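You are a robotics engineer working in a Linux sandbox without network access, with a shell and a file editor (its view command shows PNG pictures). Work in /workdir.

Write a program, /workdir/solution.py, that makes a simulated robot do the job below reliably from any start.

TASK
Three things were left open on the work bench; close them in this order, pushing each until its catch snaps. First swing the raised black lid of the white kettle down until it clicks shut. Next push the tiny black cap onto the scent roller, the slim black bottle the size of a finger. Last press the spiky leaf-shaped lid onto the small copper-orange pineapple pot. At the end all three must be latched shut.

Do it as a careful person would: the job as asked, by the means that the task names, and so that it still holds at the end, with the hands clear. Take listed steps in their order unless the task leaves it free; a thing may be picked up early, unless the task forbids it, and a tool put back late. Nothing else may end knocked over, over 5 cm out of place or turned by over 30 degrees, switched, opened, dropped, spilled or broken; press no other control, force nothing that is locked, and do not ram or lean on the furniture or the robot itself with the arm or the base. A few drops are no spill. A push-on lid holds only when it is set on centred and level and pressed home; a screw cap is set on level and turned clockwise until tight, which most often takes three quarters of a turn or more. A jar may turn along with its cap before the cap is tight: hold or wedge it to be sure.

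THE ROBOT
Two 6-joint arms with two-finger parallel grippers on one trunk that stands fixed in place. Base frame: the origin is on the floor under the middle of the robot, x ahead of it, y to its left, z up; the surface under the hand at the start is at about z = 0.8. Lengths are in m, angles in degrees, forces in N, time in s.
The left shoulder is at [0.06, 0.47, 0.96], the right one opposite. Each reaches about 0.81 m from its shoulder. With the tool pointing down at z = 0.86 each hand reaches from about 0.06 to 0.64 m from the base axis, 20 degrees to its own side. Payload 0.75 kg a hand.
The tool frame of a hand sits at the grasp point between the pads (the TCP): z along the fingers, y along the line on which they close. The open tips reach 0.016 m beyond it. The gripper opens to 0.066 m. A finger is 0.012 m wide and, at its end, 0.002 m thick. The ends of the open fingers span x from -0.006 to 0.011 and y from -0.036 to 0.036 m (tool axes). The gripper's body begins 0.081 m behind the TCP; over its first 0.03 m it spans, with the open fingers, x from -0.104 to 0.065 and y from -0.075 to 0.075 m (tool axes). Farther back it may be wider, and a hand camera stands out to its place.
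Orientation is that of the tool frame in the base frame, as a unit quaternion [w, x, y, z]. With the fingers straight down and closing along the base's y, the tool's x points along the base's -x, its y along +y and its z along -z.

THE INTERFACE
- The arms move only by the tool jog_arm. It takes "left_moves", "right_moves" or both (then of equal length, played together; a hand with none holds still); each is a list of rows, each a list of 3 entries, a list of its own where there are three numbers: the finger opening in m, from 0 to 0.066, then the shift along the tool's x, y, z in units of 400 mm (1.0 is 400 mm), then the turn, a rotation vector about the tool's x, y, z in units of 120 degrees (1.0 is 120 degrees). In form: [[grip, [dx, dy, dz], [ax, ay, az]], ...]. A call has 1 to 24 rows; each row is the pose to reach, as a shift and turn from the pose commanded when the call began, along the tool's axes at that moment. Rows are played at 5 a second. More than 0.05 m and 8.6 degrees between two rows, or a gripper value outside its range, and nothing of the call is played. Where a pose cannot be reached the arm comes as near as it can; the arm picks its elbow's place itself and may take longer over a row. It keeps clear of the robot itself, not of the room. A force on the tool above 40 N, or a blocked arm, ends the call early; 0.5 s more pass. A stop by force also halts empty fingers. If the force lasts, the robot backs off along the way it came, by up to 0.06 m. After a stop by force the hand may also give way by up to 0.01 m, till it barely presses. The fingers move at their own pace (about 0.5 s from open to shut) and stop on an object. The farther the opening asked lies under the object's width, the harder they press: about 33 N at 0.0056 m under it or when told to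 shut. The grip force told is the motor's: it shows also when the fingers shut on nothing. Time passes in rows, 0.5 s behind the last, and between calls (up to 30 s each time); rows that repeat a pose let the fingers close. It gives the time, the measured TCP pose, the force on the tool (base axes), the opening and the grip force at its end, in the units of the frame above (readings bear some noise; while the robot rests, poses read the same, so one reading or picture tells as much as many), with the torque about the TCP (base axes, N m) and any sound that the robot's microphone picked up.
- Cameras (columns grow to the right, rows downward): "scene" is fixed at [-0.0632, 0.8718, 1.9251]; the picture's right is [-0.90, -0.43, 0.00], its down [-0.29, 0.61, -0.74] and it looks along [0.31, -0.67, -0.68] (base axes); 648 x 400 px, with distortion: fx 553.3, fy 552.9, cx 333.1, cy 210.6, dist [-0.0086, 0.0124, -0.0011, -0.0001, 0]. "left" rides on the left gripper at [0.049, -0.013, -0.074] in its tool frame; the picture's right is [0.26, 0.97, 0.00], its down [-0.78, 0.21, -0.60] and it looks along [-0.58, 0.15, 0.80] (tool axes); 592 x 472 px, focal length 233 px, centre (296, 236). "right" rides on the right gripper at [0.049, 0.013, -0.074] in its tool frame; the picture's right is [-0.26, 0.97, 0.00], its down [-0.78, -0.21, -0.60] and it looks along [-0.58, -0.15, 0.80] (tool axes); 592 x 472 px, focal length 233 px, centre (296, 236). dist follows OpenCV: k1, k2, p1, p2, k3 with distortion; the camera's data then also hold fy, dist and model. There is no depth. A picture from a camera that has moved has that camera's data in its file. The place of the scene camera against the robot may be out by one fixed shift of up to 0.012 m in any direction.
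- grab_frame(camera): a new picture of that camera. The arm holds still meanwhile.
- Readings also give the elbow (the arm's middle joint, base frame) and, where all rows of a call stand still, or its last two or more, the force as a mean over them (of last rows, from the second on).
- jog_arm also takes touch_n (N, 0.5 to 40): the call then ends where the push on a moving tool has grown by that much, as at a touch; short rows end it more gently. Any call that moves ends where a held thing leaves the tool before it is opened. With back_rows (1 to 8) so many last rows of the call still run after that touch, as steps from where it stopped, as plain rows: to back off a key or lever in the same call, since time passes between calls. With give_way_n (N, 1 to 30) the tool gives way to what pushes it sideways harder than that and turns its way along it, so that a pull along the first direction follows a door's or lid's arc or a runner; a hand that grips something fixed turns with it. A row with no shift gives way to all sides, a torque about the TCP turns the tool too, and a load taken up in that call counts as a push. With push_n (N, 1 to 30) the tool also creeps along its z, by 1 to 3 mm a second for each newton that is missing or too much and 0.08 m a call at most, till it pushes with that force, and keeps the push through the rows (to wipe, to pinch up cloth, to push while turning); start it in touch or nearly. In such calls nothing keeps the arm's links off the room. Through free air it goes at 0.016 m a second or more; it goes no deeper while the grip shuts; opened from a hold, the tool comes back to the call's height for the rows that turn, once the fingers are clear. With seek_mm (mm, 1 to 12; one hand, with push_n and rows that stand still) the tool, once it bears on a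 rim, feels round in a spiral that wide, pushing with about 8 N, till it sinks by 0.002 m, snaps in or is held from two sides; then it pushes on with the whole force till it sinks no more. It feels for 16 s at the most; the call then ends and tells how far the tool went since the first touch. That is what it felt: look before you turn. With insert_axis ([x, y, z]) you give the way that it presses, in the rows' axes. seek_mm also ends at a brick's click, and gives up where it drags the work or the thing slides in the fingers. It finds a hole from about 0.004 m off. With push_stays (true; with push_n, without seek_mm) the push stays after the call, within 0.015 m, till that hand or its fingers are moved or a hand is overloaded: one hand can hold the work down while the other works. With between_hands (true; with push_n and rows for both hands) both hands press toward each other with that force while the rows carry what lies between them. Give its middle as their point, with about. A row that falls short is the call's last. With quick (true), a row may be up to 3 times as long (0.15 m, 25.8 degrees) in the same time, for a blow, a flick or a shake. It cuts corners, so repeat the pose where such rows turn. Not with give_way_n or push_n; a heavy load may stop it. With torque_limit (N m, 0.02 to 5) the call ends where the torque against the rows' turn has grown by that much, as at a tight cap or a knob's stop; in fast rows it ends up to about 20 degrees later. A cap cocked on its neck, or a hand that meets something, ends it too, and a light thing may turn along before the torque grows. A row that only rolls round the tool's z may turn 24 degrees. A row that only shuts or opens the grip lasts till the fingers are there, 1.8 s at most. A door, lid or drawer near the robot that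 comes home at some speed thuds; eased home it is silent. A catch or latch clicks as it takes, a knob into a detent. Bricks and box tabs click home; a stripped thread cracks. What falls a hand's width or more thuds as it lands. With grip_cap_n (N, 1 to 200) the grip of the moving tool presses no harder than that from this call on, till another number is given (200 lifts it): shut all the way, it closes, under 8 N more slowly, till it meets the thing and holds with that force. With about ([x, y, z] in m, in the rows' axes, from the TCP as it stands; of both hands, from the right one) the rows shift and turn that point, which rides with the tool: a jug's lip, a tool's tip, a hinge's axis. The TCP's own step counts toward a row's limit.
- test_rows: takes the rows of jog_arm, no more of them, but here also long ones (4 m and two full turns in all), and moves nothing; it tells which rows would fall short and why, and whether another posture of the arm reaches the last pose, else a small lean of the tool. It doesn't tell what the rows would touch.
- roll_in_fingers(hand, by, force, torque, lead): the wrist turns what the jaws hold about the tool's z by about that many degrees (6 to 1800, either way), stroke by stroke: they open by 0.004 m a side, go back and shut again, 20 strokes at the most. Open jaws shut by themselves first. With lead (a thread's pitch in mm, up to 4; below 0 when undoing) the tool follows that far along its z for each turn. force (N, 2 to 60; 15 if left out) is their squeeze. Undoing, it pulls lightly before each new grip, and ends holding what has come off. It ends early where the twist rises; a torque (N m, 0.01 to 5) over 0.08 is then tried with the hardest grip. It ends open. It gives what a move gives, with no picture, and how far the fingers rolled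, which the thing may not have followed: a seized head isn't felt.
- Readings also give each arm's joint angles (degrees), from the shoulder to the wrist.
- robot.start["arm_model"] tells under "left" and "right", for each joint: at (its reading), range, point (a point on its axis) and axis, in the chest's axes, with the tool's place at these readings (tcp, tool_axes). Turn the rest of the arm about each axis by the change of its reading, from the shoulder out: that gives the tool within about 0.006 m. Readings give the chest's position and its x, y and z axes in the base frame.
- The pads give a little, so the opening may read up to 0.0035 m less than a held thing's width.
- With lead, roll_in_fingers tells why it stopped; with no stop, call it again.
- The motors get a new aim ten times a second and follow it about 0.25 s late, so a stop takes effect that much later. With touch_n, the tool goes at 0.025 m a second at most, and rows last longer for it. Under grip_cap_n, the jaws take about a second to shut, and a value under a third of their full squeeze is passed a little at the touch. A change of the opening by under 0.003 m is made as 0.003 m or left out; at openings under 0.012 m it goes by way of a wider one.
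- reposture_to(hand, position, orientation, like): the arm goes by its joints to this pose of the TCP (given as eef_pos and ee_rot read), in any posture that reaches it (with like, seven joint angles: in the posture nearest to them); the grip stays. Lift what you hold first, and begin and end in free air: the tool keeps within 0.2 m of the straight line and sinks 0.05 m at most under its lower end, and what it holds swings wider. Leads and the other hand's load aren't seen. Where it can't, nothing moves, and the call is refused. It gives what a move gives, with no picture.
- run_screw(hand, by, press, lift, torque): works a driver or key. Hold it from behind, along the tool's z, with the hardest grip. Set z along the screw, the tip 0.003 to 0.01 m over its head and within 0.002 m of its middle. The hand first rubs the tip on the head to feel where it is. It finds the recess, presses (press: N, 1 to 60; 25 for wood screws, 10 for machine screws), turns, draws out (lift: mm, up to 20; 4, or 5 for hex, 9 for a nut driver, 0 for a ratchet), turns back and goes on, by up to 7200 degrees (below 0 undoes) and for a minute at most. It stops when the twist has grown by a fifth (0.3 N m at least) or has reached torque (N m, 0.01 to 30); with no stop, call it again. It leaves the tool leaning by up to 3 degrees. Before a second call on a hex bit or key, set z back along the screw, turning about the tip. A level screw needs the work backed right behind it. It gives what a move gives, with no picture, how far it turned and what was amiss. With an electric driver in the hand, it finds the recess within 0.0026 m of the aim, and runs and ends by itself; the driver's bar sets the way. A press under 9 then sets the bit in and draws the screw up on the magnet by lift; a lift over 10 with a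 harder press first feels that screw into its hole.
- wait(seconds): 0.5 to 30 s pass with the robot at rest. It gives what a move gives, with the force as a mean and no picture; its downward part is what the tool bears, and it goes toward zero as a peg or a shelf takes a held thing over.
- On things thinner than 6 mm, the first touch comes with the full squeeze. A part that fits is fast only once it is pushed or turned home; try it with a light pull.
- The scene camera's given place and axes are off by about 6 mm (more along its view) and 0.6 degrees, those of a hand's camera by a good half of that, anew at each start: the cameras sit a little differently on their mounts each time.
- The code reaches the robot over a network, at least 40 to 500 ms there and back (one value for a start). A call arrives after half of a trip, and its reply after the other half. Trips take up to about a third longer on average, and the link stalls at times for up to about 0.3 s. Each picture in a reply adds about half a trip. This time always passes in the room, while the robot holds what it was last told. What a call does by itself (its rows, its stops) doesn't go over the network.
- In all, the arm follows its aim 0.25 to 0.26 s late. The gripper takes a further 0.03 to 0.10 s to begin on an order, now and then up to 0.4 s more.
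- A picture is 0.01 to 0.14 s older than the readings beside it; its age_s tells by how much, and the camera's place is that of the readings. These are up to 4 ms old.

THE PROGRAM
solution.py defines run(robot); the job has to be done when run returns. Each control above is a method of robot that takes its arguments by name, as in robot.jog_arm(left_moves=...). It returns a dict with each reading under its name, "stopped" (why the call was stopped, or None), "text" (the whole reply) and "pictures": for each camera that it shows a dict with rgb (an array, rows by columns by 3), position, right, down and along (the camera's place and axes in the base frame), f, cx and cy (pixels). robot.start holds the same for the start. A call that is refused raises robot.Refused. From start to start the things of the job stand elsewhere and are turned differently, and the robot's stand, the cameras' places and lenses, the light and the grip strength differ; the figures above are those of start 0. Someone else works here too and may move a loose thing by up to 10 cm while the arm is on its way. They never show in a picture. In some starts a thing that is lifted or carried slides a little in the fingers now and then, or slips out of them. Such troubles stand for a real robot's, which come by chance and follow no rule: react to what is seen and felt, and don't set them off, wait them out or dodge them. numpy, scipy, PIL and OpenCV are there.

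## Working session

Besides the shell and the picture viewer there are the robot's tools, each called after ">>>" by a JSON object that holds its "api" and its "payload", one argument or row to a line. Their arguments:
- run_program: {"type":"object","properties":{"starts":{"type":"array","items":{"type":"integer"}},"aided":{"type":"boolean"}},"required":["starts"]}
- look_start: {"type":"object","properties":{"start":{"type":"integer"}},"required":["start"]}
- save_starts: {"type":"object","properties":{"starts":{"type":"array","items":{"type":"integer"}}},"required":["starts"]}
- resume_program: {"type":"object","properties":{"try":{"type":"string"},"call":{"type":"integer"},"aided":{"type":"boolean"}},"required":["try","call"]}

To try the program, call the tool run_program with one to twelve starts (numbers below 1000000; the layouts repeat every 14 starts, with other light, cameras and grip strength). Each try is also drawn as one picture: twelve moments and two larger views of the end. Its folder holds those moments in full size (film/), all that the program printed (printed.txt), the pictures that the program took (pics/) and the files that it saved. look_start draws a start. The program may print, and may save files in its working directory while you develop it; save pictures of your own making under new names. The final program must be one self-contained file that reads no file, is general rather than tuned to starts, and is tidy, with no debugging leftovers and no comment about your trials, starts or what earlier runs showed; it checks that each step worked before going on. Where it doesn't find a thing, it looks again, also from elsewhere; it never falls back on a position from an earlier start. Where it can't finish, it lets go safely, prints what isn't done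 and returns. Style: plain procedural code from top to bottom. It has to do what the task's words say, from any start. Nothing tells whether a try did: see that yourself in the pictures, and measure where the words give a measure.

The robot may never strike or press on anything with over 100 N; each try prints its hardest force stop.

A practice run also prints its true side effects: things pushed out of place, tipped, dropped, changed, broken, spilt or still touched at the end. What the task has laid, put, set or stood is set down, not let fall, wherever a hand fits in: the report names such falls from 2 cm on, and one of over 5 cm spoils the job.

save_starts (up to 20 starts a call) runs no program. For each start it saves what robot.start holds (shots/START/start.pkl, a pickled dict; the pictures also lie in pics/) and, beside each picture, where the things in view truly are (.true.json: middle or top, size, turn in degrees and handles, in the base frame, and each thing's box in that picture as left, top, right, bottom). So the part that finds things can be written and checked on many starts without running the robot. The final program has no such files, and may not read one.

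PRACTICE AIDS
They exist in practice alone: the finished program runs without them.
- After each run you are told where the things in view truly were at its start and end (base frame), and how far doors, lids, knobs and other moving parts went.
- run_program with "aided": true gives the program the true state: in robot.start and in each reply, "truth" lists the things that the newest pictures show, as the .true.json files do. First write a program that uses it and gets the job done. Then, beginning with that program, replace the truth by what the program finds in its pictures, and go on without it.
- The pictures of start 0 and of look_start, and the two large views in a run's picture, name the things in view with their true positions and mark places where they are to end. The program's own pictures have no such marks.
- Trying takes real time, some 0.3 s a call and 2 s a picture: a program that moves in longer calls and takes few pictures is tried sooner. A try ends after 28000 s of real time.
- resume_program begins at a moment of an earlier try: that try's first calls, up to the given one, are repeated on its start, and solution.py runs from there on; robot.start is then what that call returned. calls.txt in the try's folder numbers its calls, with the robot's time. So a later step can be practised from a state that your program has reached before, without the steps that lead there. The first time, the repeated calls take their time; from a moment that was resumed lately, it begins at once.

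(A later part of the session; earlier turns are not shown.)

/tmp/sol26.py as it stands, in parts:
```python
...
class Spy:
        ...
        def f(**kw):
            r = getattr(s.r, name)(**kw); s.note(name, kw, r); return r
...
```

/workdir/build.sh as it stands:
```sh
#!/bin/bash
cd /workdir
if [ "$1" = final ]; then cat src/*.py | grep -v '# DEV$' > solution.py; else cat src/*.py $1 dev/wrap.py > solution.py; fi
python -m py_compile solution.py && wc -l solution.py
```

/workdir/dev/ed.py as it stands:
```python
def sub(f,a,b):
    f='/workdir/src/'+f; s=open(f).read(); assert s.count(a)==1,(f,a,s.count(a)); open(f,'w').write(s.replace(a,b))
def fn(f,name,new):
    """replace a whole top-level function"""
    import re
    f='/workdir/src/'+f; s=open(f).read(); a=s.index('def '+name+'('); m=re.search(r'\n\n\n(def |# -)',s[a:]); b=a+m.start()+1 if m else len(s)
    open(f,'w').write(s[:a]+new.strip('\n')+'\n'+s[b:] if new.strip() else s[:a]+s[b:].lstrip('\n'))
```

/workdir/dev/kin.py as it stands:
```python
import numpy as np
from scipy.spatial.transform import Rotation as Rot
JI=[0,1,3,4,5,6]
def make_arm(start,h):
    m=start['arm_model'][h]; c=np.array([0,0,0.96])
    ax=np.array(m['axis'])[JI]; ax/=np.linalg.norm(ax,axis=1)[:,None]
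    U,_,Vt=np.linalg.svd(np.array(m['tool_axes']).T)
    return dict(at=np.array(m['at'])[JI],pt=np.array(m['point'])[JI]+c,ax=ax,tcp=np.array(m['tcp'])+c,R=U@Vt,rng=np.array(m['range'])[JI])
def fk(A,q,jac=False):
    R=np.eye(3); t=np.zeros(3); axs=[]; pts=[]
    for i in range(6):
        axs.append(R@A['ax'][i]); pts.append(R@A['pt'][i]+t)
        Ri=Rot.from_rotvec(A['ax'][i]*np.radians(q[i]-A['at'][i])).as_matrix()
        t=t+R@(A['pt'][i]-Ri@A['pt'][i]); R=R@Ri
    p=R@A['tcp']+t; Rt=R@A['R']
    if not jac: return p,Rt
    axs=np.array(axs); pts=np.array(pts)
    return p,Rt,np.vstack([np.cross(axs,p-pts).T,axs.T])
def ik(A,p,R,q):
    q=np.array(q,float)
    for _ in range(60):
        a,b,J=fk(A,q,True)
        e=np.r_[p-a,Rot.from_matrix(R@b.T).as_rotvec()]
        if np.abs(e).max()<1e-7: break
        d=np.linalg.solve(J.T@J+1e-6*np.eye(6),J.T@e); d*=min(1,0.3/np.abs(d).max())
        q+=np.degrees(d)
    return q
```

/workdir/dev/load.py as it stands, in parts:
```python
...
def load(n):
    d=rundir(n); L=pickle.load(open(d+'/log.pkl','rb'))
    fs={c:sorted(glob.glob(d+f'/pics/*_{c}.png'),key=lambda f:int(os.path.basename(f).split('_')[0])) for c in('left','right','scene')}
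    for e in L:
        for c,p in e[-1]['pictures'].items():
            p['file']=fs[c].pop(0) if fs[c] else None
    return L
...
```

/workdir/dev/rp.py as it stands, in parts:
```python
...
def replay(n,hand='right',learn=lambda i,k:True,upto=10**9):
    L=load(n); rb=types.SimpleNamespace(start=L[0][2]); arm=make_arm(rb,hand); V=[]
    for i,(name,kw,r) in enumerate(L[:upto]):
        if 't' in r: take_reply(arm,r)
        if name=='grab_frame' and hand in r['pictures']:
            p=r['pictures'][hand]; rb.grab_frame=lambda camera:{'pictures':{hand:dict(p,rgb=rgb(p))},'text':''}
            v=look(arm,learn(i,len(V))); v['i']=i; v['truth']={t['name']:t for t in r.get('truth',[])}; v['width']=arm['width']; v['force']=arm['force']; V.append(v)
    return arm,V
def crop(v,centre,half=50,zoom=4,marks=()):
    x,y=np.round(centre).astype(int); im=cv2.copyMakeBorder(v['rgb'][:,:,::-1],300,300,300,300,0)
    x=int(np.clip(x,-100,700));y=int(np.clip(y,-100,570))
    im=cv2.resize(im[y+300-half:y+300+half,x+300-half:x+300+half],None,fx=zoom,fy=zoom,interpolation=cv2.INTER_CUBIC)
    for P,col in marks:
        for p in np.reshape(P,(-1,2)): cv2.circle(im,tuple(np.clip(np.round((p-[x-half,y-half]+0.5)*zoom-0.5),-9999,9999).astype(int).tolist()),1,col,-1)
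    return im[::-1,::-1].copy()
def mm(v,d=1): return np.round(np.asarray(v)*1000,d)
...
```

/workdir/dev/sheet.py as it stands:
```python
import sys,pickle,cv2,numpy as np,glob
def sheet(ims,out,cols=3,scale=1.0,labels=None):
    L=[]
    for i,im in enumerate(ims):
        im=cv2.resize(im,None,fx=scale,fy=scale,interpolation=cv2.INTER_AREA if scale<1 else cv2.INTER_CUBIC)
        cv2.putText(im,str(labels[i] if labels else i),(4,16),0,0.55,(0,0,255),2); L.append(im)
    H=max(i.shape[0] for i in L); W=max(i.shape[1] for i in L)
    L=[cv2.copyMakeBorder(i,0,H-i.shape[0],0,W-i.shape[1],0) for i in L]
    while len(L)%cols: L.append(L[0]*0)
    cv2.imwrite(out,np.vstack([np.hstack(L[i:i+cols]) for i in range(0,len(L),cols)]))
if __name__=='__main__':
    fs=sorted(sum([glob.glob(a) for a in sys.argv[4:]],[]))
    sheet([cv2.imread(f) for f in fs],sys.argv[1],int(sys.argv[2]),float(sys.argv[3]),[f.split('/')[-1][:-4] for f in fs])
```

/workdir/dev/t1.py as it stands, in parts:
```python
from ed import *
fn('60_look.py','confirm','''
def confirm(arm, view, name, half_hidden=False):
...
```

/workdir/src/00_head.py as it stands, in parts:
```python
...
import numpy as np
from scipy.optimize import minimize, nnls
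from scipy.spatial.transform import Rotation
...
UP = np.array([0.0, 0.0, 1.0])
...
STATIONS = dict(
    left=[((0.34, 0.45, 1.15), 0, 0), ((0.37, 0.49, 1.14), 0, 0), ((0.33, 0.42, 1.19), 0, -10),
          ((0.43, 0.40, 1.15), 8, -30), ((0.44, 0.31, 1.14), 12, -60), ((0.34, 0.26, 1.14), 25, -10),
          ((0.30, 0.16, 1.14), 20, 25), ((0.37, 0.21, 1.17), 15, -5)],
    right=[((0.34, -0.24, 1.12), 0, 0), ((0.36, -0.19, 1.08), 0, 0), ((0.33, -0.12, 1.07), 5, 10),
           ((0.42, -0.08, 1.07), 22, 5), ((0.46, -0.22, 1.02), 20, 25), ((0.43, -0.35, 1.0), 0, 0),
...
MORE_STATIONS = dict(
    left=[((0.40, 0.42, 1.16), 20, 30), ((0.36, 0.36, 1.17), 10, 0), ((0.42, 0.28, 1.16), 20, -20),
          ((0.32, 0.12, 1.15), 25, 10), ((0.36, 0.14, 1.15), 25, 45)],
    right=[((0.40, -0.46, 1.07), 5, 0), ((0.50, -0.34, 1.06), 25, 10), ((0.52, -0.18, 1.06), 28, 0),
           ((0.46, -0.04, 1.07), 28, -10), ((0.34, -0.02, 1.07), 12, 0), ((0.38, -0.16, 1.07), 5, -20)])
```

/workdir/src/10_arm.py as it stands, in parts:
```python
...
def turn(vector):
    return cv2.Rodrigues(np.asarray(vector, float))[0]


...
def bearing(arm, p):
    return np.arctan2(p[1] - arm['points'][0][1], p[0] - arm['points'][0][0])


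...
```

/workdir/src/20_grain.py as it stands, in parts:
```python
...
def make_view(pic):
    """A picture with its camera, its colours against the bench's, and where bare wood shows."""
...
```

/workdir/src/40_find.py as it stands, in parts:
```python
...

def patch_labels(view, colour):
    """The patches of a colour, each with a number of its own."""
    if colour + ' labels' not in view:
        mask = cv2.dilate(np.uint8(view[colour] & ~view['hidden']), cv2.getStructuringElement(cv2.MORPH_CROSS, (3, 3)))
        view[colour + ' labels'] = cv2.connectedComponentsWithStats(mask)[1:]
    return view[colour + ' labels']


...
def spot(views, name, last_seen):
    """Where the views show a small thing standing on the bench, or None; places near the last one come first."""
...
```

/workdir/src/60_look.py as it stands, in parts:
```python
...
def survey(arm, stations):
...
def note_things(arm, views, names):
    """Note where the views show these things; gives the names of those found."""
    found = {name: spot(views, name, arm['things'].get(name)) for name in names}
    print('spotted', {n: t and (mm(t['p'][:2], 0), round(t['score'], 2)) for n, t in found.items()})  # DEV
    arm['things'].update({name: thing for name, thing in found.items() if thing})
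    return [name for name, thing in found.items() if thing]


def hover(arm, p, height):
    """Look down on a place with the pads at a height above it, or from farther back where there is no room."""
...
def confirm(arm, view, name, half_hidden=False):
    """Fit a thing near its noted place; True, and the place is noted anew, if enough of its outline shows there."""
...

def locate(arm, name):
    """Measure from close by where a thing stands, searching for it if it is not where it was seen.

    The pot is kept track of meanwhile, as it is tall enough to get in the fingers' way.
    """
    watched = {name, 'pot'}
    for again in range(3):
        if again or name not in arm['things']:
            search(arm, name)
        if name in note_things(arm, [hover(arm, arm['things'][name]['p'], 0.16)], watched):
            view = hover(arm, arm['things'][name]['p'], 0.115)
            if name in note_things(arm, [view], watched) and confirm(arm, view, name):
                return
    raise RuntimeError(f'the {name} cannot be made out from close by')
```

View /workdir/v/f176.png

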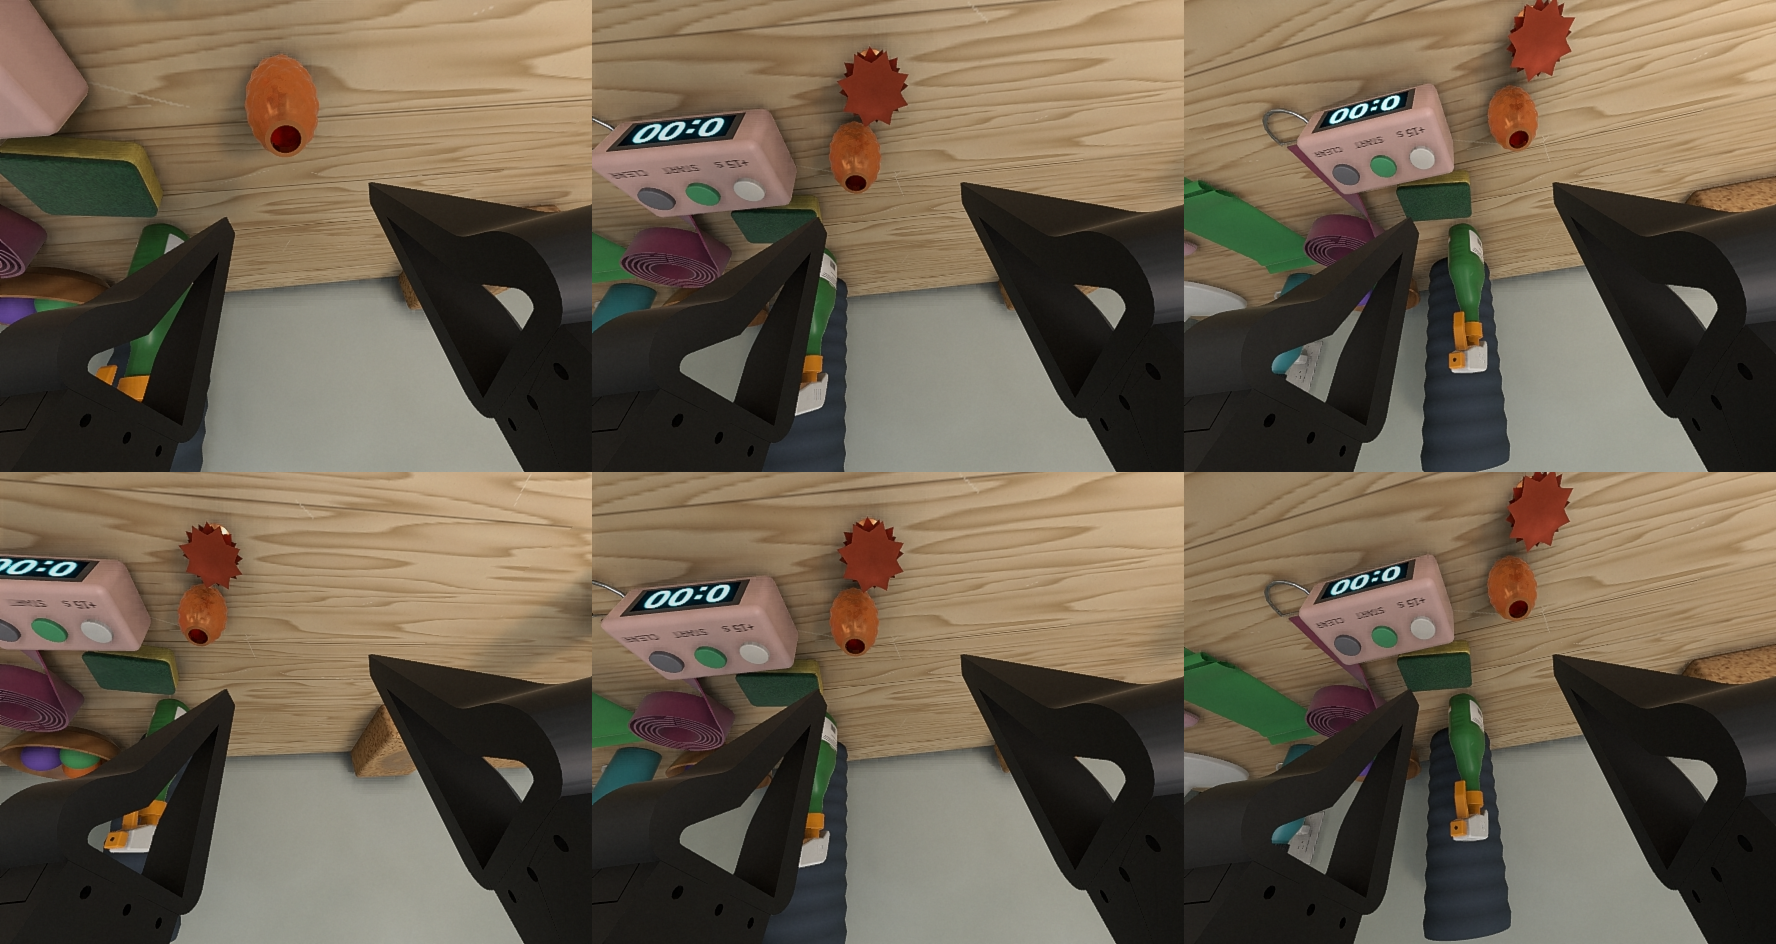

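View /workdir/v/f172.png

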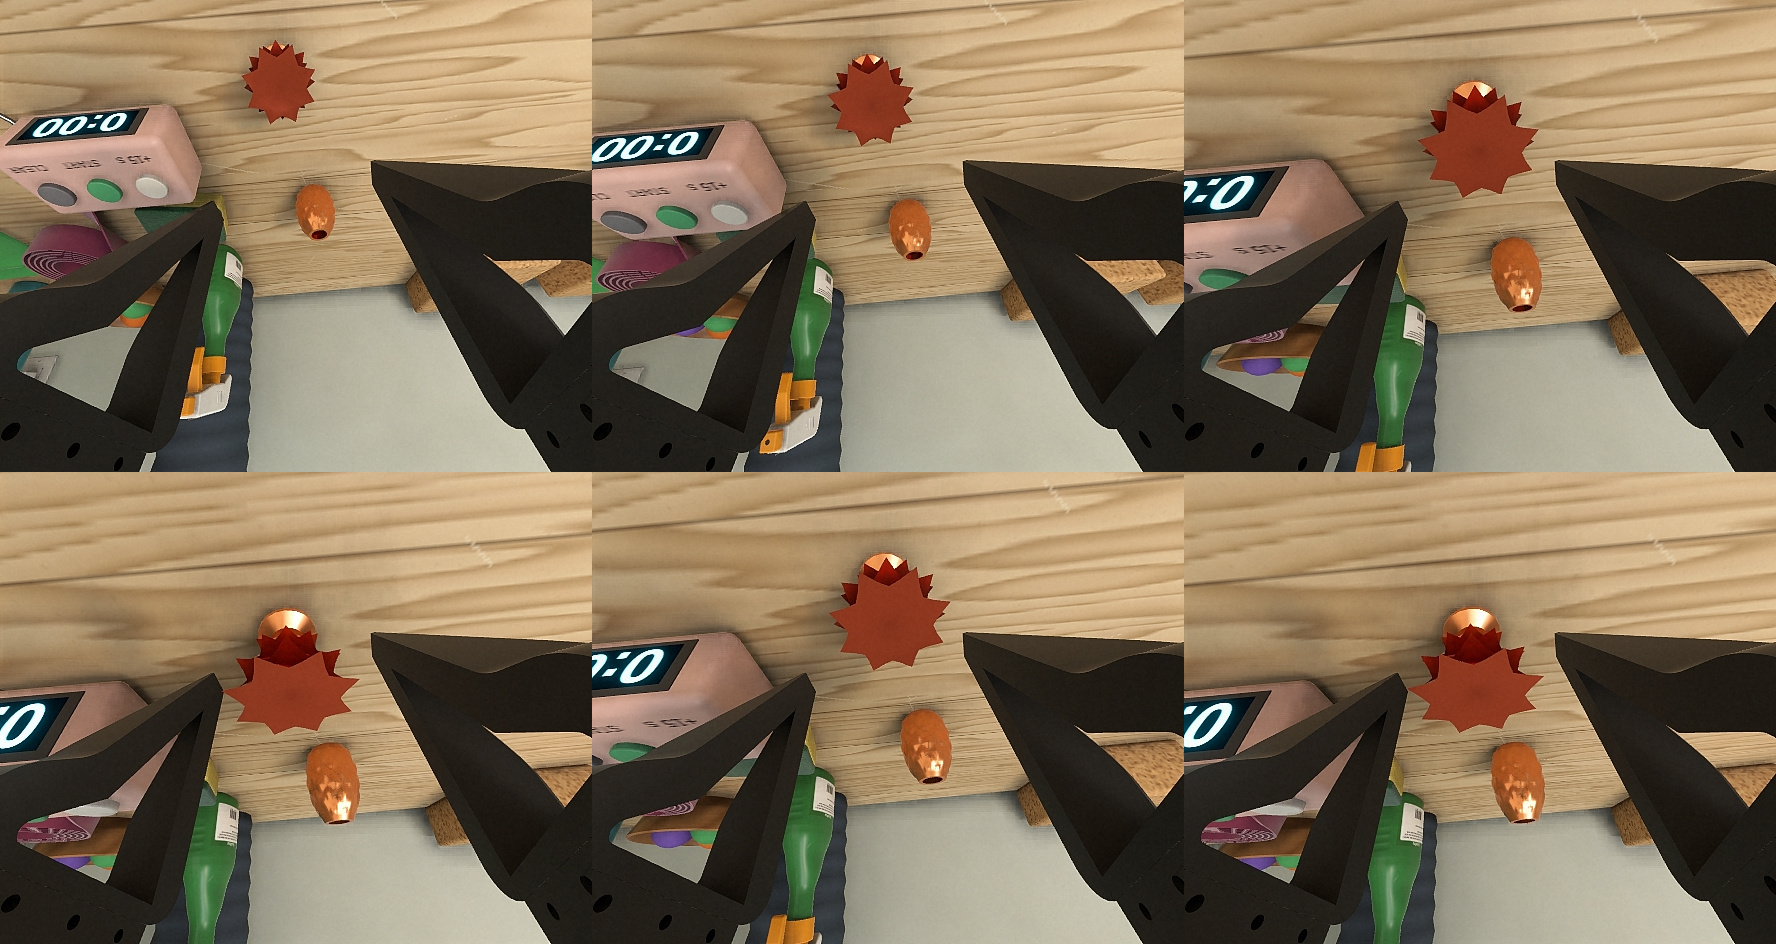

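```bash
cd /workdir && cat dev/load.py; cat runs/028_start314172/pics/138_right.json; ls -d runs/0{21,22,24,25}_* | wc -l; for d in runs/0{21,22,24,25}_*; do grep '^  lid ' $d/dev.txt | sed 's/.*moved//' | tr '\n' ' ' | sed 's/  */ /g'; echo; done | head -50
```

```text
import sys,pickle,glob,cv2,os; sys.path.insert(0,'/workdir/dev')
from kin import *
from sheet import sheet
np.set_printoptions(precision=2,suppress=True,linewidth=200)
def quat(q): return Rot.from_quat([q[1], q[2], q[3], q[0]]).as_matrix()
def rundir(n): return f'/workdir/runs/{n[0]:03d}_start{n[1]}' if isinstance(n,tuple) else sorted(glob.glob(f'/workdir/runs/{int(n):03d}_*'))[0]
def load(n):
    d=rundir(n); L=pickle.load(open(d+'/log.pkl','rb'))
    fs={c:sorted(glob.glob(d+f'/pics/*_{c}.png'),key=lambda f:int(os.path.basename(f).split('_')[0])) for c in('left','right','scene')}
    for e in L:
        for c,p in e[-1]['pictures'].items():
            p['file']=fs[c].pop(0) if fs[c] else None
    return L
def rgb(p): return cv2.imread(p['file'])[:,:,::-1].copy()
def plot(series,out,cols=3,W=420,H=300):
    ims=[]
    C=[(200,0,0),(0,140,0),(0,0,220),(0,160,200),(180,0,180),(90,90,90)]
    for title,*curves in series:
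        im=np.full((H,W,3),255,np.uint8)
        X=np.concatenate([c[0] for c in curves]);Y=np.concatenate([c[1] for c in curves])
        x0,x1,y0,y1=X.min(),X.max()+1e-9,Y.min(),Y.max()+1e-9
        f=lambda x,y:(int(45+(x-x0)/(x1-x0)*(W-55)),int(H-22-(y-y0)/(y1-y0)*(H-45)))
        for k in range(5):
            y=y0+(y1-y0)*k/4; cv2.line(im,f(x0,y),f(x1,y),(225,225,225)); cv2.putText(im,f'{y:.4g}',(0,f(x0,y)[1]+3),0,0.35,(0,0,0))
            x=x0+(x1-x0)*k/4; cv2.line(im,f(x,y0),f(x,y1),(225,225,225)); cv2.putText(im,f'{x:.4g}',(f(x,y0)[0]-25,H-6),0,0.35,(0,0,0))
        for c,col in zip(curves,C*5):
            P=[f(x,y) for x,y in zip(c[0],c[1])]
            if len(c)<3: cv2.polylines(im,[np.array(P)],False,col,1,cv2.LINE_AA)
            for p in P: cv2.circle(im,p,2,col,-1)
        ims.append(im)
    sheet(ims,out,cols,1,[s[0] for s in series])
{"position": [0.3967, -0.3901, 0.8983], "right": [0.0449, 0.996, 0.0768], "down": [0.5727, -0.0886, 0.8149], "along": [0.8185, 0.0074, -0.5744], "f": 232.6, "cx": 296.0, "cy": 236.0, "age_s": 0.096}48
 [0.1 0.3] [0.86 0.27] [0.1 0. ] [0.9 0.25] [0. 0.4] [0.92 0.29] 
 [0.2 0.3] [0.86 0.22] [-0.2 0. ] [0.92 0.16] [ 0.5 -0.3] [0.86 0.27] 
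 [0.2 0.2] [0.9 0.24] [0.1 0.1] [0.96 0.26] [0.1 0.5] [0.94 0.35] 
 [0.4 0.1] [0.85 0.21] [0. 0.1] [0.92 0.24] [0.1 0.2] [0.92 0.31] 
 [0.5 0. ] [0.87 0.2 ] [0.2 0.2] [0.95 0.11] [-0.6 1. ] [0.92 0.4 ] 
 [0.3 0.4] [0.84 0.23] [0.2 0.2] [0.9 0.26] [-0.7 0.3] [0.92 0.25] 
 [0.3 0.3] [0.83 0.23] [0.3 0.2] [0.92 0.27] [-0.5 0.5] [0.88 0.32] 
 [0.4 0.2] [0.88 0.23] [-0. 0.] [0.94 0.2 ] [ 0.6 -0.1] [0.93 0.35] 
 [0.3 0.3] [0.84 0.19] [ 0. -0.1] [0.92 0.15] [ 1. -0.4] [0.84 0.33] 
 [0.3 0.4] [0.86 0.22] [-0.1 -0. ] [0.88 0.18] [ 0.7 -0.7] [0.82 0.32] 
 [0.5 0.3] [0.87 0.18] [-0. 0.] [0.9 0.25] [ 0.1 -0.2] [0.92 0.34] 
 [0.4 0.3] [0.9 0.21] [-0. -0.1] [0.94 0.12] [ 0. -0.3] [0.94 0.35] 
 [0.5 0.2] [0.89 0.18] [0.1 0.1] [0.95 0.16] [-0.5 0. ] [0.9 0.32] 
 [0.2 0.2] [0.86 0.17] [-0. 0.] [0.93 0.11] [-0.1 -0.1] [0.91 0.31] 
 [0.6 0.1] [0.84 0.16] [ 0.2 -0. ] [0.92 0.25] [-1.2 0.9] [0.92 0.24] 
 [0.4 0.3] [0.88 0.16] [0.1 0. ] [0.94 0.24] [-0.4 0.1] [0.94 0.32] 
 [0.2 0.3] [0.87 0.22] [0.2 0.1] [0.93 0.14] [-0.3 0.7] [0.86 0.39] 
 [0.2 0.2] [0.89 0.24] [-0. -0.1] [0.92 0.18] [ 0.5 -0.3] [0.89 0.39] 
 [0.4 0.2] [0.86 0.2 ] [-0. -0.2] [0.94 0.21] [ 0.9 -0.1] [0.84 0.34] 
 [0.4 0.2] [0.88 0.19] [-0.1 -0.1] [0.94 0.22] [ 0.7 -0.7] [0.86 0.33] 
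 [0.6 0.2] [0.88 0.2 ] [-0. -0.] [0.92 0.24] [-0. -0.] [0.95 0.36] 
 [0.4 0.3] [0.86 0.25] [ 0. -0.] [0.92 0.22] [ 0.5 -0. ] [0.88 0.27] 
 [0.5 0.2] [0.89 0.24] [0. 0.] [0.94 0.25] [0.5 0.1] [0.91 0.35] 
 [0.3 0.3] [0.87 0.22] [ 0.1 -0. ] [0.94 0.23] [-0.1 0.1] [0.93 0.3 ] 
 [0.1 0.2] [0.88 0.09] [0.1 0. ] [0.9 0.16] [0.1 0.2] [0.91 0.32] 
 [0.3 0.2] [0.89 0.2 ] [-0. -0.1] [0.93 0.23] [ 0.6 -0.3] [0.9 0.29] 
 [0.5 0.2] [0.89 0.18] [0.1 0.1] [0.93 0.25] [-0.2 0.4] [0.93 0.29] [-0.7 -0.3] [0.68 0. ] 
 [0.1 0.2] [0.87 0.21] [0. 0.] [0.93 0.2 ] [-0. -0.1] [0.89 0.36] 
 [0.2 0.1] [0.86 0.11] [0.3 0.2] [0.95 0.09] [-0.6 0.7] [0.92 0.37] 
 [0.7 0.2] [0.86 0.15] [-0. 0.1] [0.92 0.15] [-0.3 0.5] [0.92 0.24] [-0.3 0.1] [0.9 0. ] 
 [0.3 0.3] [0.85 0.23] [0.3 0.3] [0.91 0.22] [-0.4 0.6] [0.88 0.3 ] 
 [0.4 0.3] [0.88 0.19] [-0.1 -0.1] [0.94 0.21] [0.9 0.1] [0.89 0.33] 
 [0.2 0.3] [0.86 0.19] [ 0. -0.2] [0.94 0.17] [ 0.8 -0.3] [0.91 0.28] 
 [0.6 0.2] [0.88 0.19] [-0.1 -0.4] [0.94 0.33] [ 1.5 -0.5] [0.8 0.29] 
 [0.2 0.4] [0.84 0.29] [-0.1 -0.1] [0.9 0.28] [-0.1 -0.1] [0.9 0.32] 
 [0.5 0.2] [0.89 0.26] [-0.1 -0. ] [0.94 0.25] [ 0.3 -0.2] [0.94 0.38] 
 [0.5 0.2] [0.89 0.19] [0. 0.1] [0.9 0.18] [-0.3 0.4] [0.94 0.26] 
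 [0.7 0.2] [0.84 0.09] [0.1 0.1] [0.92 0.15] [-0.3 0.4] [0.9 0.25] 
 [0.5 0.2] [0.88 0.16] [0. 0.1] [0.94 0.19] [ 0.2 -0.5] [0.86 0.48] 
 [0.3 0.2] [0.89 0.25] [-0. 0.] [0.92 0.21] [-0.2 -0.1] [0.9 0.38] 
 [0.4 0.3] [0.87 0.24] [0. 0.] [0.92 0.25] [0.1 0.2] [0.92 0.34] 
 [0.4 0.1] [0.88 0.09] [0.1 0. ] [0.92 0.15] [-0.2 -0. ] [0.94 0.27] 
 [0.2 0.3] [0.87 0.25] [-0. -0.] [0.92 0.17] [ 0.7 -0.1] [0.83 0.31] 
 [0.4 0.3] [0.88 0.21] [0.2 0.1] [0.92 0.17] [-0.3 0.5] [0.94 0.36] 
 [0.4 0.2] [0.83 0.22] [-0. 0.1] [0.9 0.16] [-0.1 0.2] [0.87 0.26] 
 [0.5 0.1] [0.86 0.19] [0.3 0.2] [0.92 0.21] [-0.4 0.7] [0.92 0.4 ] 
 [0.8 0.2] [0.9 0.11] [0.1 0.1] [0.94 0.2 ] [-0.6 0.5] [0.94 0.31] 
 [0.2 0.3] [0.83 0.23] [0.2 0.4] [0.92 0.2 ] [-0.2 0.7] [0.88 0.29] 
```

```bash
cd /workdir && cat > dev/sp.py <<'E'
import sys,json; sys.path.insert(0,'/workdir/dev')
from rp import *
from scipy import ndimage
from multiprocessing import Pool
def parted(mask, level=0.6):
    count, labels = cv2.connectedComponents(np.uint8(ndimage.binary_fill_holes(mask)))
    depth = cv2.distanceTransform(np.uint8(labels > 0), cv2.DIST_L2, 5)
    cores = depth > level * ndimage.maximum(depth, labels, np.arange(count))[labels]
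    nearest = cv2.distanceTransformWithLabels(np.uint8(~cores), cv2.DIST_L2, 5)[1]
    return mask * (ndimage.maximum_filter(nearest, 3) == nearest)
def one(f):
    p=json.load(open(f[:-4]+'.json')); p['rgb']=cv2.imread(f)[:,:,::-1].copy()
    v=make_view(p)
    mask = cv2.dilate(np.uint8(v['copper']), cv2.getStructuringElement(cv2.MORPH_CROSS, (3, 3)))
    m2=parted(mask)
    n,l,st,c=cv2.connectedComponentsWithStats(mask); out=[]
    for k in range(1,n):
        x,y,w,h,a=st[k]
        around = np.s_[max(y - 14, 0):y + h + 14, max(x - 14, 0):x + w + 14]
        if a>300 and v['wood'][around].sum() > 0.25 * (l[around] == 0).sum() and ((l==k)&(m2==0)).any():
            im=p['rgb'].copy(); im[(mask>0)&(m2==0)]=(0,255,0)
            out.append((f,crop(dict(rgb=im),c[k],75,1)))
    return out
if __name__=='__main__':
    fs=sorted(glob.glob('runs/02[78]_*/pics/*_right.png')); print(len(fs))
    R=sum(Pool(4).map(one,fs),[]); print(len(R))
    R=R[::max(1,len(R)//60)]
    sheet([r[1] for r in R],'v/sp.png',11,1.0,[r[0][17:20]+'/'+r[0][-13:-10] for r in R])
E
python dev/sp.py
```

```text
815
126
```

View /workdir/v/sp.png

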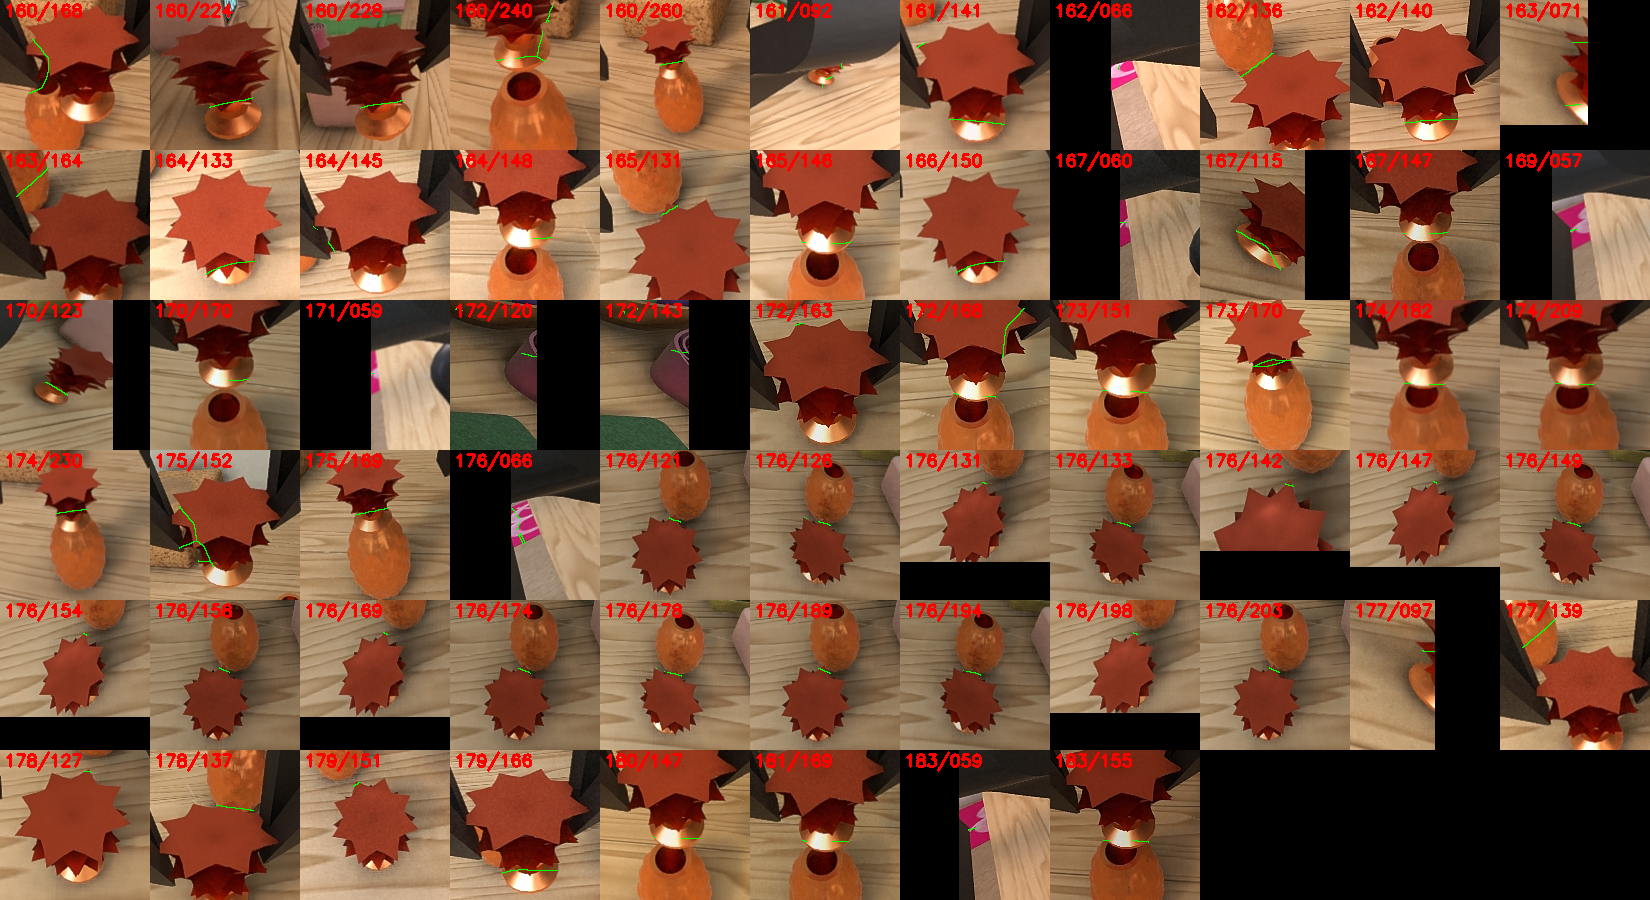

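```bash
cd /workdir/dev && python - <<'E'
from ed import *
sub('00_head.py', "from scipy.optimize", "from scipy import ndimage\nfrom scipy.optimize")
fn('40_find.py','patch_labels','''
def part_at_waists(mask):
    """Cut round patches that touch apart."""
    labels = cv2.connectedComponents(np.uint8(ndimage.binary_fill_holes(mask)))[1]
    depth = cv2.distanceTransform(np.uint8(labels > 0), cv2.DIST_L2, 5)
    for number, box in enumerate(ndimage.find_objects(labels), 1):
        patch = labels[box] == number
        cores = patch & (depth[box] > 0.58 * depth[box][patch].max())
        nearest = cv2.distanceTransformWithLabels(np.uint8(~cores), cv2.DIST_L2, 5)[1]
        mask[box][patch & (ndimage.maximum_filter(nearest, 3) != nearest)] = 0


def patch_labels(view, colour):
    """The patches of a colour, each with a number of its own."""
    if colour + ' labels' not in view:
        mask = cv2.dilate(np.uint8(view[colour] & ~view['hidden']), cv2.getStructuringElement(cv2.MORPH_CROSS, (3, 3)))
        if colour == 'copper':
            part_at_waists(mask)
        view[colour + ' labels'] = cv2.connectedComponentsWithStats(mask)[1:]
    return view[colour + ' labels']
''')
fn('60_look.py','search','''
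def sighted(arm, views, name):
    """True if the views show a thing. The pot is kept track of too, as it is tall enough to get in the way."""
    return name in note_things(arm, views, {name, 'pot'})


def search(arm, name):
    """Look for a thing round the place where it was last seen, then all over the bench."""
    if name in arm['things']:
        p = arm['things'][name]['p']
        aside = turn(UP * bearing(arm, p))[:, 1] * 0.06
        if sighted(arm, [hover(arm, p + aside * side, 0.2) for side in (-1, 1)], name):
            return
    for stations in (MORE_STATIONS['right'], STATIONS['right'][1:]):
        if sighted(arm, survey(arm, stations), name):
            return
    raise RuntimeError(f'the {name} is not seen on the bench')
''')
fn('60_look.py','locate','''
def locate(arm, name):
    """Measure from close by where a thing stands, searching for it if it is not where it was seen.

    Right after a search its outline alone will do, since from close by its patch may run into a neighbour's.
    """
    for again in range(3):
        searched = again > 0 or name not in arm['things']
        if searched:
            search(arm, name)
        if sighted(arm, [hover(arm, arm['things'][name]['p'], 0.16)], name) or searched:
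            view = hover(arm, arm['things'][name]['p'], 0.115)
            if (sighted(arm, [view], name) or searched) and confirm(arm, view, name):
                return
    raise RuntimeError(f'the {name} cannot be made out from close by')
''')
E
cd /workdir && cat > dev/sp2.py <<'E'
# old vs new patch finder on every picture of logged runs taken with an empty, open hand
import sys; sys.path.insert(0,'/workdir/dev')
import rp
from rp import *
from multiprocessing import Pool
new=rp.part_at_waists
def one(n):
    arm,V=replay(n,learn=lambda i,k:k<7); out=[]
    for v in V:
        if v['width']<0.064 or v['c'][2]<0.95: continue
        r=[]
        for f in (lambda m:None,new):
            rp.part_at_waists=f; v.pop('copper labels',None)
            r.append({k:spot([v],k,None) for k in ('lid','pot')})
        for k in ('lid','pot'):
            a,b=r[0][k],r[1][k]
            out.append((n,v['i'],V[-1]['i']-v['i'],k,a and (mm(a['p'][:2],0),round(a['score'],2)),b and (mm(b['p'][:2],0),round(b['score'],2))))
    return out
if __name__=='__main__':
    ns=[(int(d[5:8]),int(d[14:])) for d in sorted(glob.glob('runs/02[1245]_*'))]
    R=sum(Pool(4).map(one,ns),[]); print(len(R), sum(bool(r[4]) for r in R), sum(bool(r[5]) for r in R))
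    for r in R:
        if r[2]>3 and (bool(r[4])!=bool(r[5]) or (r[4] and np.abs(r[4][0]-r[5][0]).max()>1)): print(*r)
E
time python dev/sp2.py 2>&1 | tail -50; ./build.sh
```

```text
1916 946 954
1287 solution.py
real	0m58.472s
user	1m51.946s
sys	0m3.316s
```

>>> {"api": "run_program", "payload": {
  "starts": [314176,314172,314190,314204,314193,314207]
}}

```text
start 314176: the program ran to its end; ended at 181 s after 157 calls; force stops 0; side effects: none; picture: runs/029_start314176/film.png
truly, at the start (base frame, m): kettle lid middle [0.397, 0.129, 1.056], turned to 81.9 degrees (shut 0.0, open 82.0); scent roller middle [0.341, -0.113, 0.824], turned 92.0 degrees; pineapple pot middle [0.564, -0.354, 0.833], turned 173.0 degrees; roller cap middle [0.4, -0.17, 0.81], turned 0.0 degrees; pineapple lid middle [0.47, -0.39, 0.823], turned 0.0 degrees; kettle switch middle [0.395, 0.227, 0.822], turned to -0.0 degrees (shut 0.0, open 14.0)
truly, at the end (base frame, m): kettle lid middle [0.447, 0.129, 0.999], turned to -0.0 degrees (shut 0.0, open 82.0); scent roller middle [0.341, -0.113, 0.824], turned 92.0 degrees; pineapple pot middle [0.505, -0.34, 0.833], turned 172.0 degrees; roller cap middle [0.341, -0.113, 0.853], turned 7.0 degrees; pineapple lid middle [0.505, -0.34, 0.883], turned -15.0 degrees; kettle switch middle [0.395, 0.227, 0.822], turned to 0.0 degrees (shut 0.0, open 14.0); add key middle [0.531, -0.505, 0.859], slid to -0.0 (shut 0.0, open 0.002); kettle middle [0.419, 0.13, 0.898], turned -180.0 degrees; start key middle [0.531, -0.545, 0.859], slid to -0.0 (shut 0.0, open 0.002)
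truly, parts that move: kettle lid turns from 0 (shut) to 82 (open) degrees: 81.9 at the start, -0 to 81.9 on the way, -0 at the end; kettle switch turns from 0 (shut) to 14 (open) degrees: -0 at the start, -0 to -0 on the way, 0 at the end; add key slides from 0 (shut) to 2 (open) mm: -0 at the start, -0 to -0 on the way, -0 at the end; start key slides from 0 (shut) to 2 (open) mm: -0 at the start, -0 to -0 on the way, -0 at the end; middle bench drawer slides from 0 (shut) to 360 (open) mm: 0 at the start, 0 to 0 on the way, 0 at the end; mat spray trigger turns from 0 (shut) to 20 (open) degrees: -0 at the start, -0 to -0 on the way, -0 at the end; clear key slides from 0 (shut) to 2 (open) mm: -0 at the start, -0 to -0 on the way, -0 at the end
All three are latched shut.

start 314172: the program ran to its end; ended at 180 s after 135 calls; force stops 0; side effects: none; picture: runs/029_start314172/film.png
truly, at the start (base frame, m): kettle lid middle [0.397, 0.129, 1.056], turned to 81.9 degrees (shut 0.0, open 82.0); scent roller middle [0.367, -0.145, 0.824], turned -144.0 degrees; pineapple pot middle [0.616, -0.361, 0.833], turned -178.0 degrees; roller cap middle [0.4, -0.17, 0.81], turned 0.0 degrees; pineapple lid middle [0.47, -0.39, 0.823], turned 0.0 degrees; kettle switch middle [0.395, 0.227, 0.822], turned to -0.0 degrees (shut 0.0, open 14.0)
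truly, at the end (base frame, m): kettle lid middle [0.447, 0.129, 0.999], turned to -0.0 degrees (shut 0.0, open 82.0); scent roller middle [0.368, -0.146, 0.824], turned -143.0 degrees; pineapple pot middle [0.615, -0.361, 0.833], turned -178.0 degrees; roller cap middle [0.368, -0.146, 0.853], turned -64.0 degrees; pineapple lid middle [0.615, -0.361, 0.883], turned -1.0 degrees; kettle switch middle [0.395, 0.227, 0.822], turned to 0.0 degrees (shut 0.0, open 14.0); add key middle [0.531, -0.505, 0.859], slid to -0.0 (shut 0.0, open 0.002); kettle middle [0.419, 0.13, 0.898], turned -180.0 degrees; start key middle [0.531, -0.545, 0.859], slid to -0.0 (shut 0.0, open 0.002)
truly, parts that move: kettle lid turns from 0 (shut) to 82 (open) degrees: 81.9 at the start, -0 to 81.9 on the way, -0 at the end; kettle switch turns from 0 (shut) to 14 (open) degrees: -0 at the start, -0 to -0 on the way, 0 at the end; add key slides from 0 (shut) to 2 (open) mm: -0 at the start, -0 to -0 on the way, -0 at the end; start key slides from 0 (shut) to 2 (open) mm: -0 at the start, -0 to -0 on the way, -0 at the end; mat spray trigger turns from 0 (shut) to 20 (open) degrees: -0 at the start, -0 to -0 on the way, -0 at the end; clear key slides from 0 (shut) to 2 (open) mm: -0 at the start, -0 to -0 on the way, -0 at the end
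All three are latched shut.

start 314190: the program ran to its end; ended at 162 s after 135 calls; force stops 0; side effects: none; picture: runs/029_start314190/film.png
truly, at the start (base frame, m): kettle lid middle [0.397, 0.129, 1.056], turned to 81.9 degrees (shut 0.0, open 82.0); scent roller middle [0.341, -0.113, 0.824], turned 92.0 degrees; pineapple pot middle [0.564, -0.354, 0.833], turned 173.0 degrees; roller cap middle [0.4, -0.17, 0.81], turned 0.0 degrees; pineapple lid middle [0.47, -0.39, 0.823], turned 0.0 degrees; kettle switch middle [0.395, 0.227, 0.822], turned to -0.0 degrees (shut 0.0, open 14.0)
truly, at the end (base frame, m): kettle lid middle [0.447, 0.129, 0.999], turned to -0.0 degrees (shut 0.0, open 82.0); scent roller middle [0.339, -0.113, 0.824], turned 93.0 degrees; pineapple pot middle [0.563, -0.354, 0.833], turned 173.0 degrees; roller cap middle [0.339, -0.113, 0.853], turned 10.0 degrees; pineapple lid middle [0.563, -0.354, 0.883], turned 1.0 degrees; kettle switch middle [0.395, 0.227, 0.822], turned to 0.0 degrees (shut 0.0, open 14.0); add key middle [0.531, -0.505, 0.859], slid to -0.0 (shut 0.0, open 0.002); start key middle [0.531, -0.545, 0.859], slid to -0.0 (shut 0.0, open 0.002); kettle middle [0.419, 0.13, 0.898], turned -180.0 degrees
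truly, parts that move: kettle lid turns from 0 (shut) to 82 (open) degrees: 81.9 at the start, -0 to 81.9 on the way, -0 at the end; kettle switch turns from 0 (shut) to 14 (open) degrees: -0 at the start, -0 to -0 on the way, 0 at the end; add key slides from 0 (shut) to 2 (open) mm: -0 at the start, -0 to -0 on the way, -0 at the end; start key slides from 0 (shut) to 2 (open) mm: -0 at the start, -0 to -0 on the way, -0 at the end; mat spray trigger turns from 0 (shut) to 20 (open) degrees: -0 at the start, -0 to -0 on the way, -0 at the end; clear key slides from 0 (shut) to 2 (open) mm: -0 at the start, -0 to -0 on the way, -0 at the end
All three are latched shut.

start 314204: the program ran to its end; ended at 224 s after 168 calls; force stops 0; side effects: none; picture: runs/029_start314204/film.png
truly, at the start (base frame, m): kettle lid middle [0.397, 0.129, 1.056], turned to 81.9 degrees (shut 0.0, open 82.0); scent roller middle [0.341, -0.113, 0.824], turned 92.0 degrees; pineapple pot middle [0.564, -0.354, 0.833], turned 173.0 degrees; roller cap middle [0.4, -0.17, 0.81], turned 0.0 degrees; pineapple lid middle [0.47, -0.39, 0.823], turned 0.0 degrees; kettle switch middle [0.395, 0.227, 0.822], turned to -0.0 degrees (shut 0.0, open 14.0)
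truly, at the end (base frame, m): kettle lid middle [0.447, 0.129, 0.999], turned to -0.0 degrees (shut 0.0, open 82.0); scent roller middle [0.34, -0.115, 0.824], turned 92.0 degrees; pineapple pot middle [0.61, -0.298, 0.833], turned 171.0 degrees; roller cap middle [0.34, -0.115, 0.853], turned 10.0 degrees; pineapple lid middle [0.61, -0.298, 0.883], turned 6.0 degrees; kettle switch middle [0.394, 0.227, 0.822], turned to 0.0 degrees (shut 0.0, open 14.0); add key middle [0.531, -0.505, 0.859], slid to -0.0 (shut 0.0, open 0.002); start key middle [0.531, -0.545, 0.859], slid to -0.0 (shut 0.0, open 0.002); kettle middle [0.419, 0.13, 0.898], turned -180.0 degrees
truly, parts that move: kettle lid turns from 0 (shut) to 82 (open) degrees: 81.9 at the start, -0 to 81.9 on the way, -0 at the end; kettle switch turns from 0 (shut) to 14 (open) degrees: -0 at the start, -0 to -0 on the way, 0 at the end; add key slides from 0 (shut) to 2 (open) mm: -0 at the start, -0 to -0 on the way, -0 at the end; start key slides from 0 (shut) to 2 (open) mm: -0 at the start, -0 to -0 on the way, -0 at the end; mat spray trigger turns from 0 (shut) to 20 (open) degrees: -0 at the start, -0 to -0 on the way, -0 at the end; clear key slides from 0 (shut) to 2 (open) mm: -0 at the start, -0 to -0 on the way, -0 at the end
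All three are latched shut.

start 314193: the program ran to its end; ended at 168 s after 139 calls; force stops 0; side effects: none; picture: runs/029_start314193/film.png
truly, at the start (base frame, m): kettle lid middle [0.397, 0.129, 1.056], turned to 81.9 degrees (shut 0.0, open 82.0); scent roller middle [0.346, -0.065, 0.824], turned -116.0 degrees; pineapple pot middle [0.544, -0.363, 0.833], turned 29.0 degrees; roller cap middle [0.4, -0.17, 0.81], turned 0.0 degrees; pineapple lid middle [0.47, -0.39, 0.823], turned 0.0 degrees; kettle switch middle [0.395, 0.227, 0.822], turned to -0.0 degrees (shut 0.0, open 14.0)
truly, at the end (base frame, m): kettle lid middle [0.447, 0.129, 0.999], turned to -0.0 degrees (shut 0.0, open 82.0); scent roller middle [0.346, -0.065, 0.824], turned -116.0 degrees; pineapple pot middle [0.544, -0.364, 0.833], turned 29.0 degrees; roller cap middle [0.346, -0.065, 0.853], turned 13.0 degrees; pineapple lid middle [0.544, -0.364, 0.883], turned 0.0 degrees; kettle switch middle [0.395, 0.227, 0.822], turned to 0.0 degrees (shut 0.0, open 14.0); add key middle [0.531, -0.505, 0.859], slid to -0.0 (shut 0.0, open 0.002); start key middle [0.531, -0.545, 0.859], slid to -0.0 (shut 0.0, open 0.002); kettle middle [0.419, 0.13, 0.898], turned -180.0 degrees; hold timer middle [0.525, -0.545, 0.829], turned -90.0 degrees
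truly, parts that move: kettle lid turns from 0 (shut) to 82 (open) degrees: 81.9 at the start, -0 to 81.9 on the way, -0 at the end; kettle switch turns from 0 (shut) to 14 (open) degrees: -0 at the start, -0 to -0 on the way, 0 at the end; add key slides from 0 (shut) to 2 (open) mm: -0 at the start, -0 to -0 on the way, -0 at the end; middle bench drawer slides from 0 (shut) to 360 (open) mm: 0 at the start, 0 to 0 on the way, 0 at the end; start key slides from 0 (shut) to 2 (open) mm: -0 at the start, -0 to -0 on the way, -0 at the end; mat spray trigger turns from 0 (shut) to 20 (open) degrees: -0 at the start, -0 to -0 on the way, -0 at the end; clear key slides from 0 (shut) to 2 (open) mm: -0 at the start, -0 to -0 on the way, -0 at the end
All three are latched shut.

start 314207: the program ran to its end; ended at 207 s after 140 calls; force stops 0; side effects: none; picture: runs/029_start314207/film.png
truly, at the start (base frame, m): kettle lid middle [0.397, 0.129, 1.056], turned to 81.9 degrees (shut 0.0, open 82.0); scent roller middle [0.346, -0.065, 0.824], turned -116.0 degrees; pineapple pot middle [0.544, -0.363, 0.833], turned 29.0 degrees; roller cap middle [0.4, -0.17, 0.81], turned 0.0 degrees; kettle switch middle [0.395, 0.227, 0.822], turned to -0.0 degrees (shut 0.0, open 14.0); pineapple lid middle [0.47, -0.39, 0.823], turned 0.0 degrees
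truly, at the end (base frame, m): kettle lid middle [0.447, 0.129, 0.999], turned to -0.0 degrees (shut 0.0, open 82.0); scent roller middle [0.346, -0.066, 0.824], turned -116.0 degrees; pineapple pot middle [0.59, -0.311, 0.833], turned 35.0 degrees; roller cap middle [0.346, -0.066, 0.853], turned 13.0 degrees; pineapple lid middle [0.59, -0.311, 0.883], turned 5.0 degrees; kettle switch middle [0.394, 0.227, 0.822], turned to 0.0 degrees (shut 0.0, open 14.0); add key middle [0.531, -0.505, 0.859], slid to -0.0 (shut 0.0, open 0.002); start key middle [0.531, -0.545, 0.859], slid to -0.0 (shut 0.0, open 0.002); kettle middle [0.419, 0.13, 0.898], turned -180.0 degrees; hold timer middle [0.525, -0.545, 0.829], turned -90.0 degrees
truly, parts that move: kettle lid turns from 0 (shut) to 82 (open) degrees: 81.9 at the start, -0 to 81.9 on the way, -0 at the end; kettle switch turns from 0 (shut) to 14 (open) degrees: -0 at the start, -0 to -0 on the way, 0 at the end; add key slides from 0 (shut) to 2 (open) mm: -0 at the start, -0 to -0 on the way, -0 at the end; start key slides from 0 (shut) to 2 (open) mm: -0 at the start, -0 to -0 on the way, -0 at the end; clear key slides from 0 (shut) to 2 (open) mm: -0 at the start, -0 to -0 on the way, -0 at the end; mat spray trigger turns from 0 (shut) to 20 (open) degrees: -0 at the start, -0 to -0 on the way, -0 at the end
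All three are latched shut.
```

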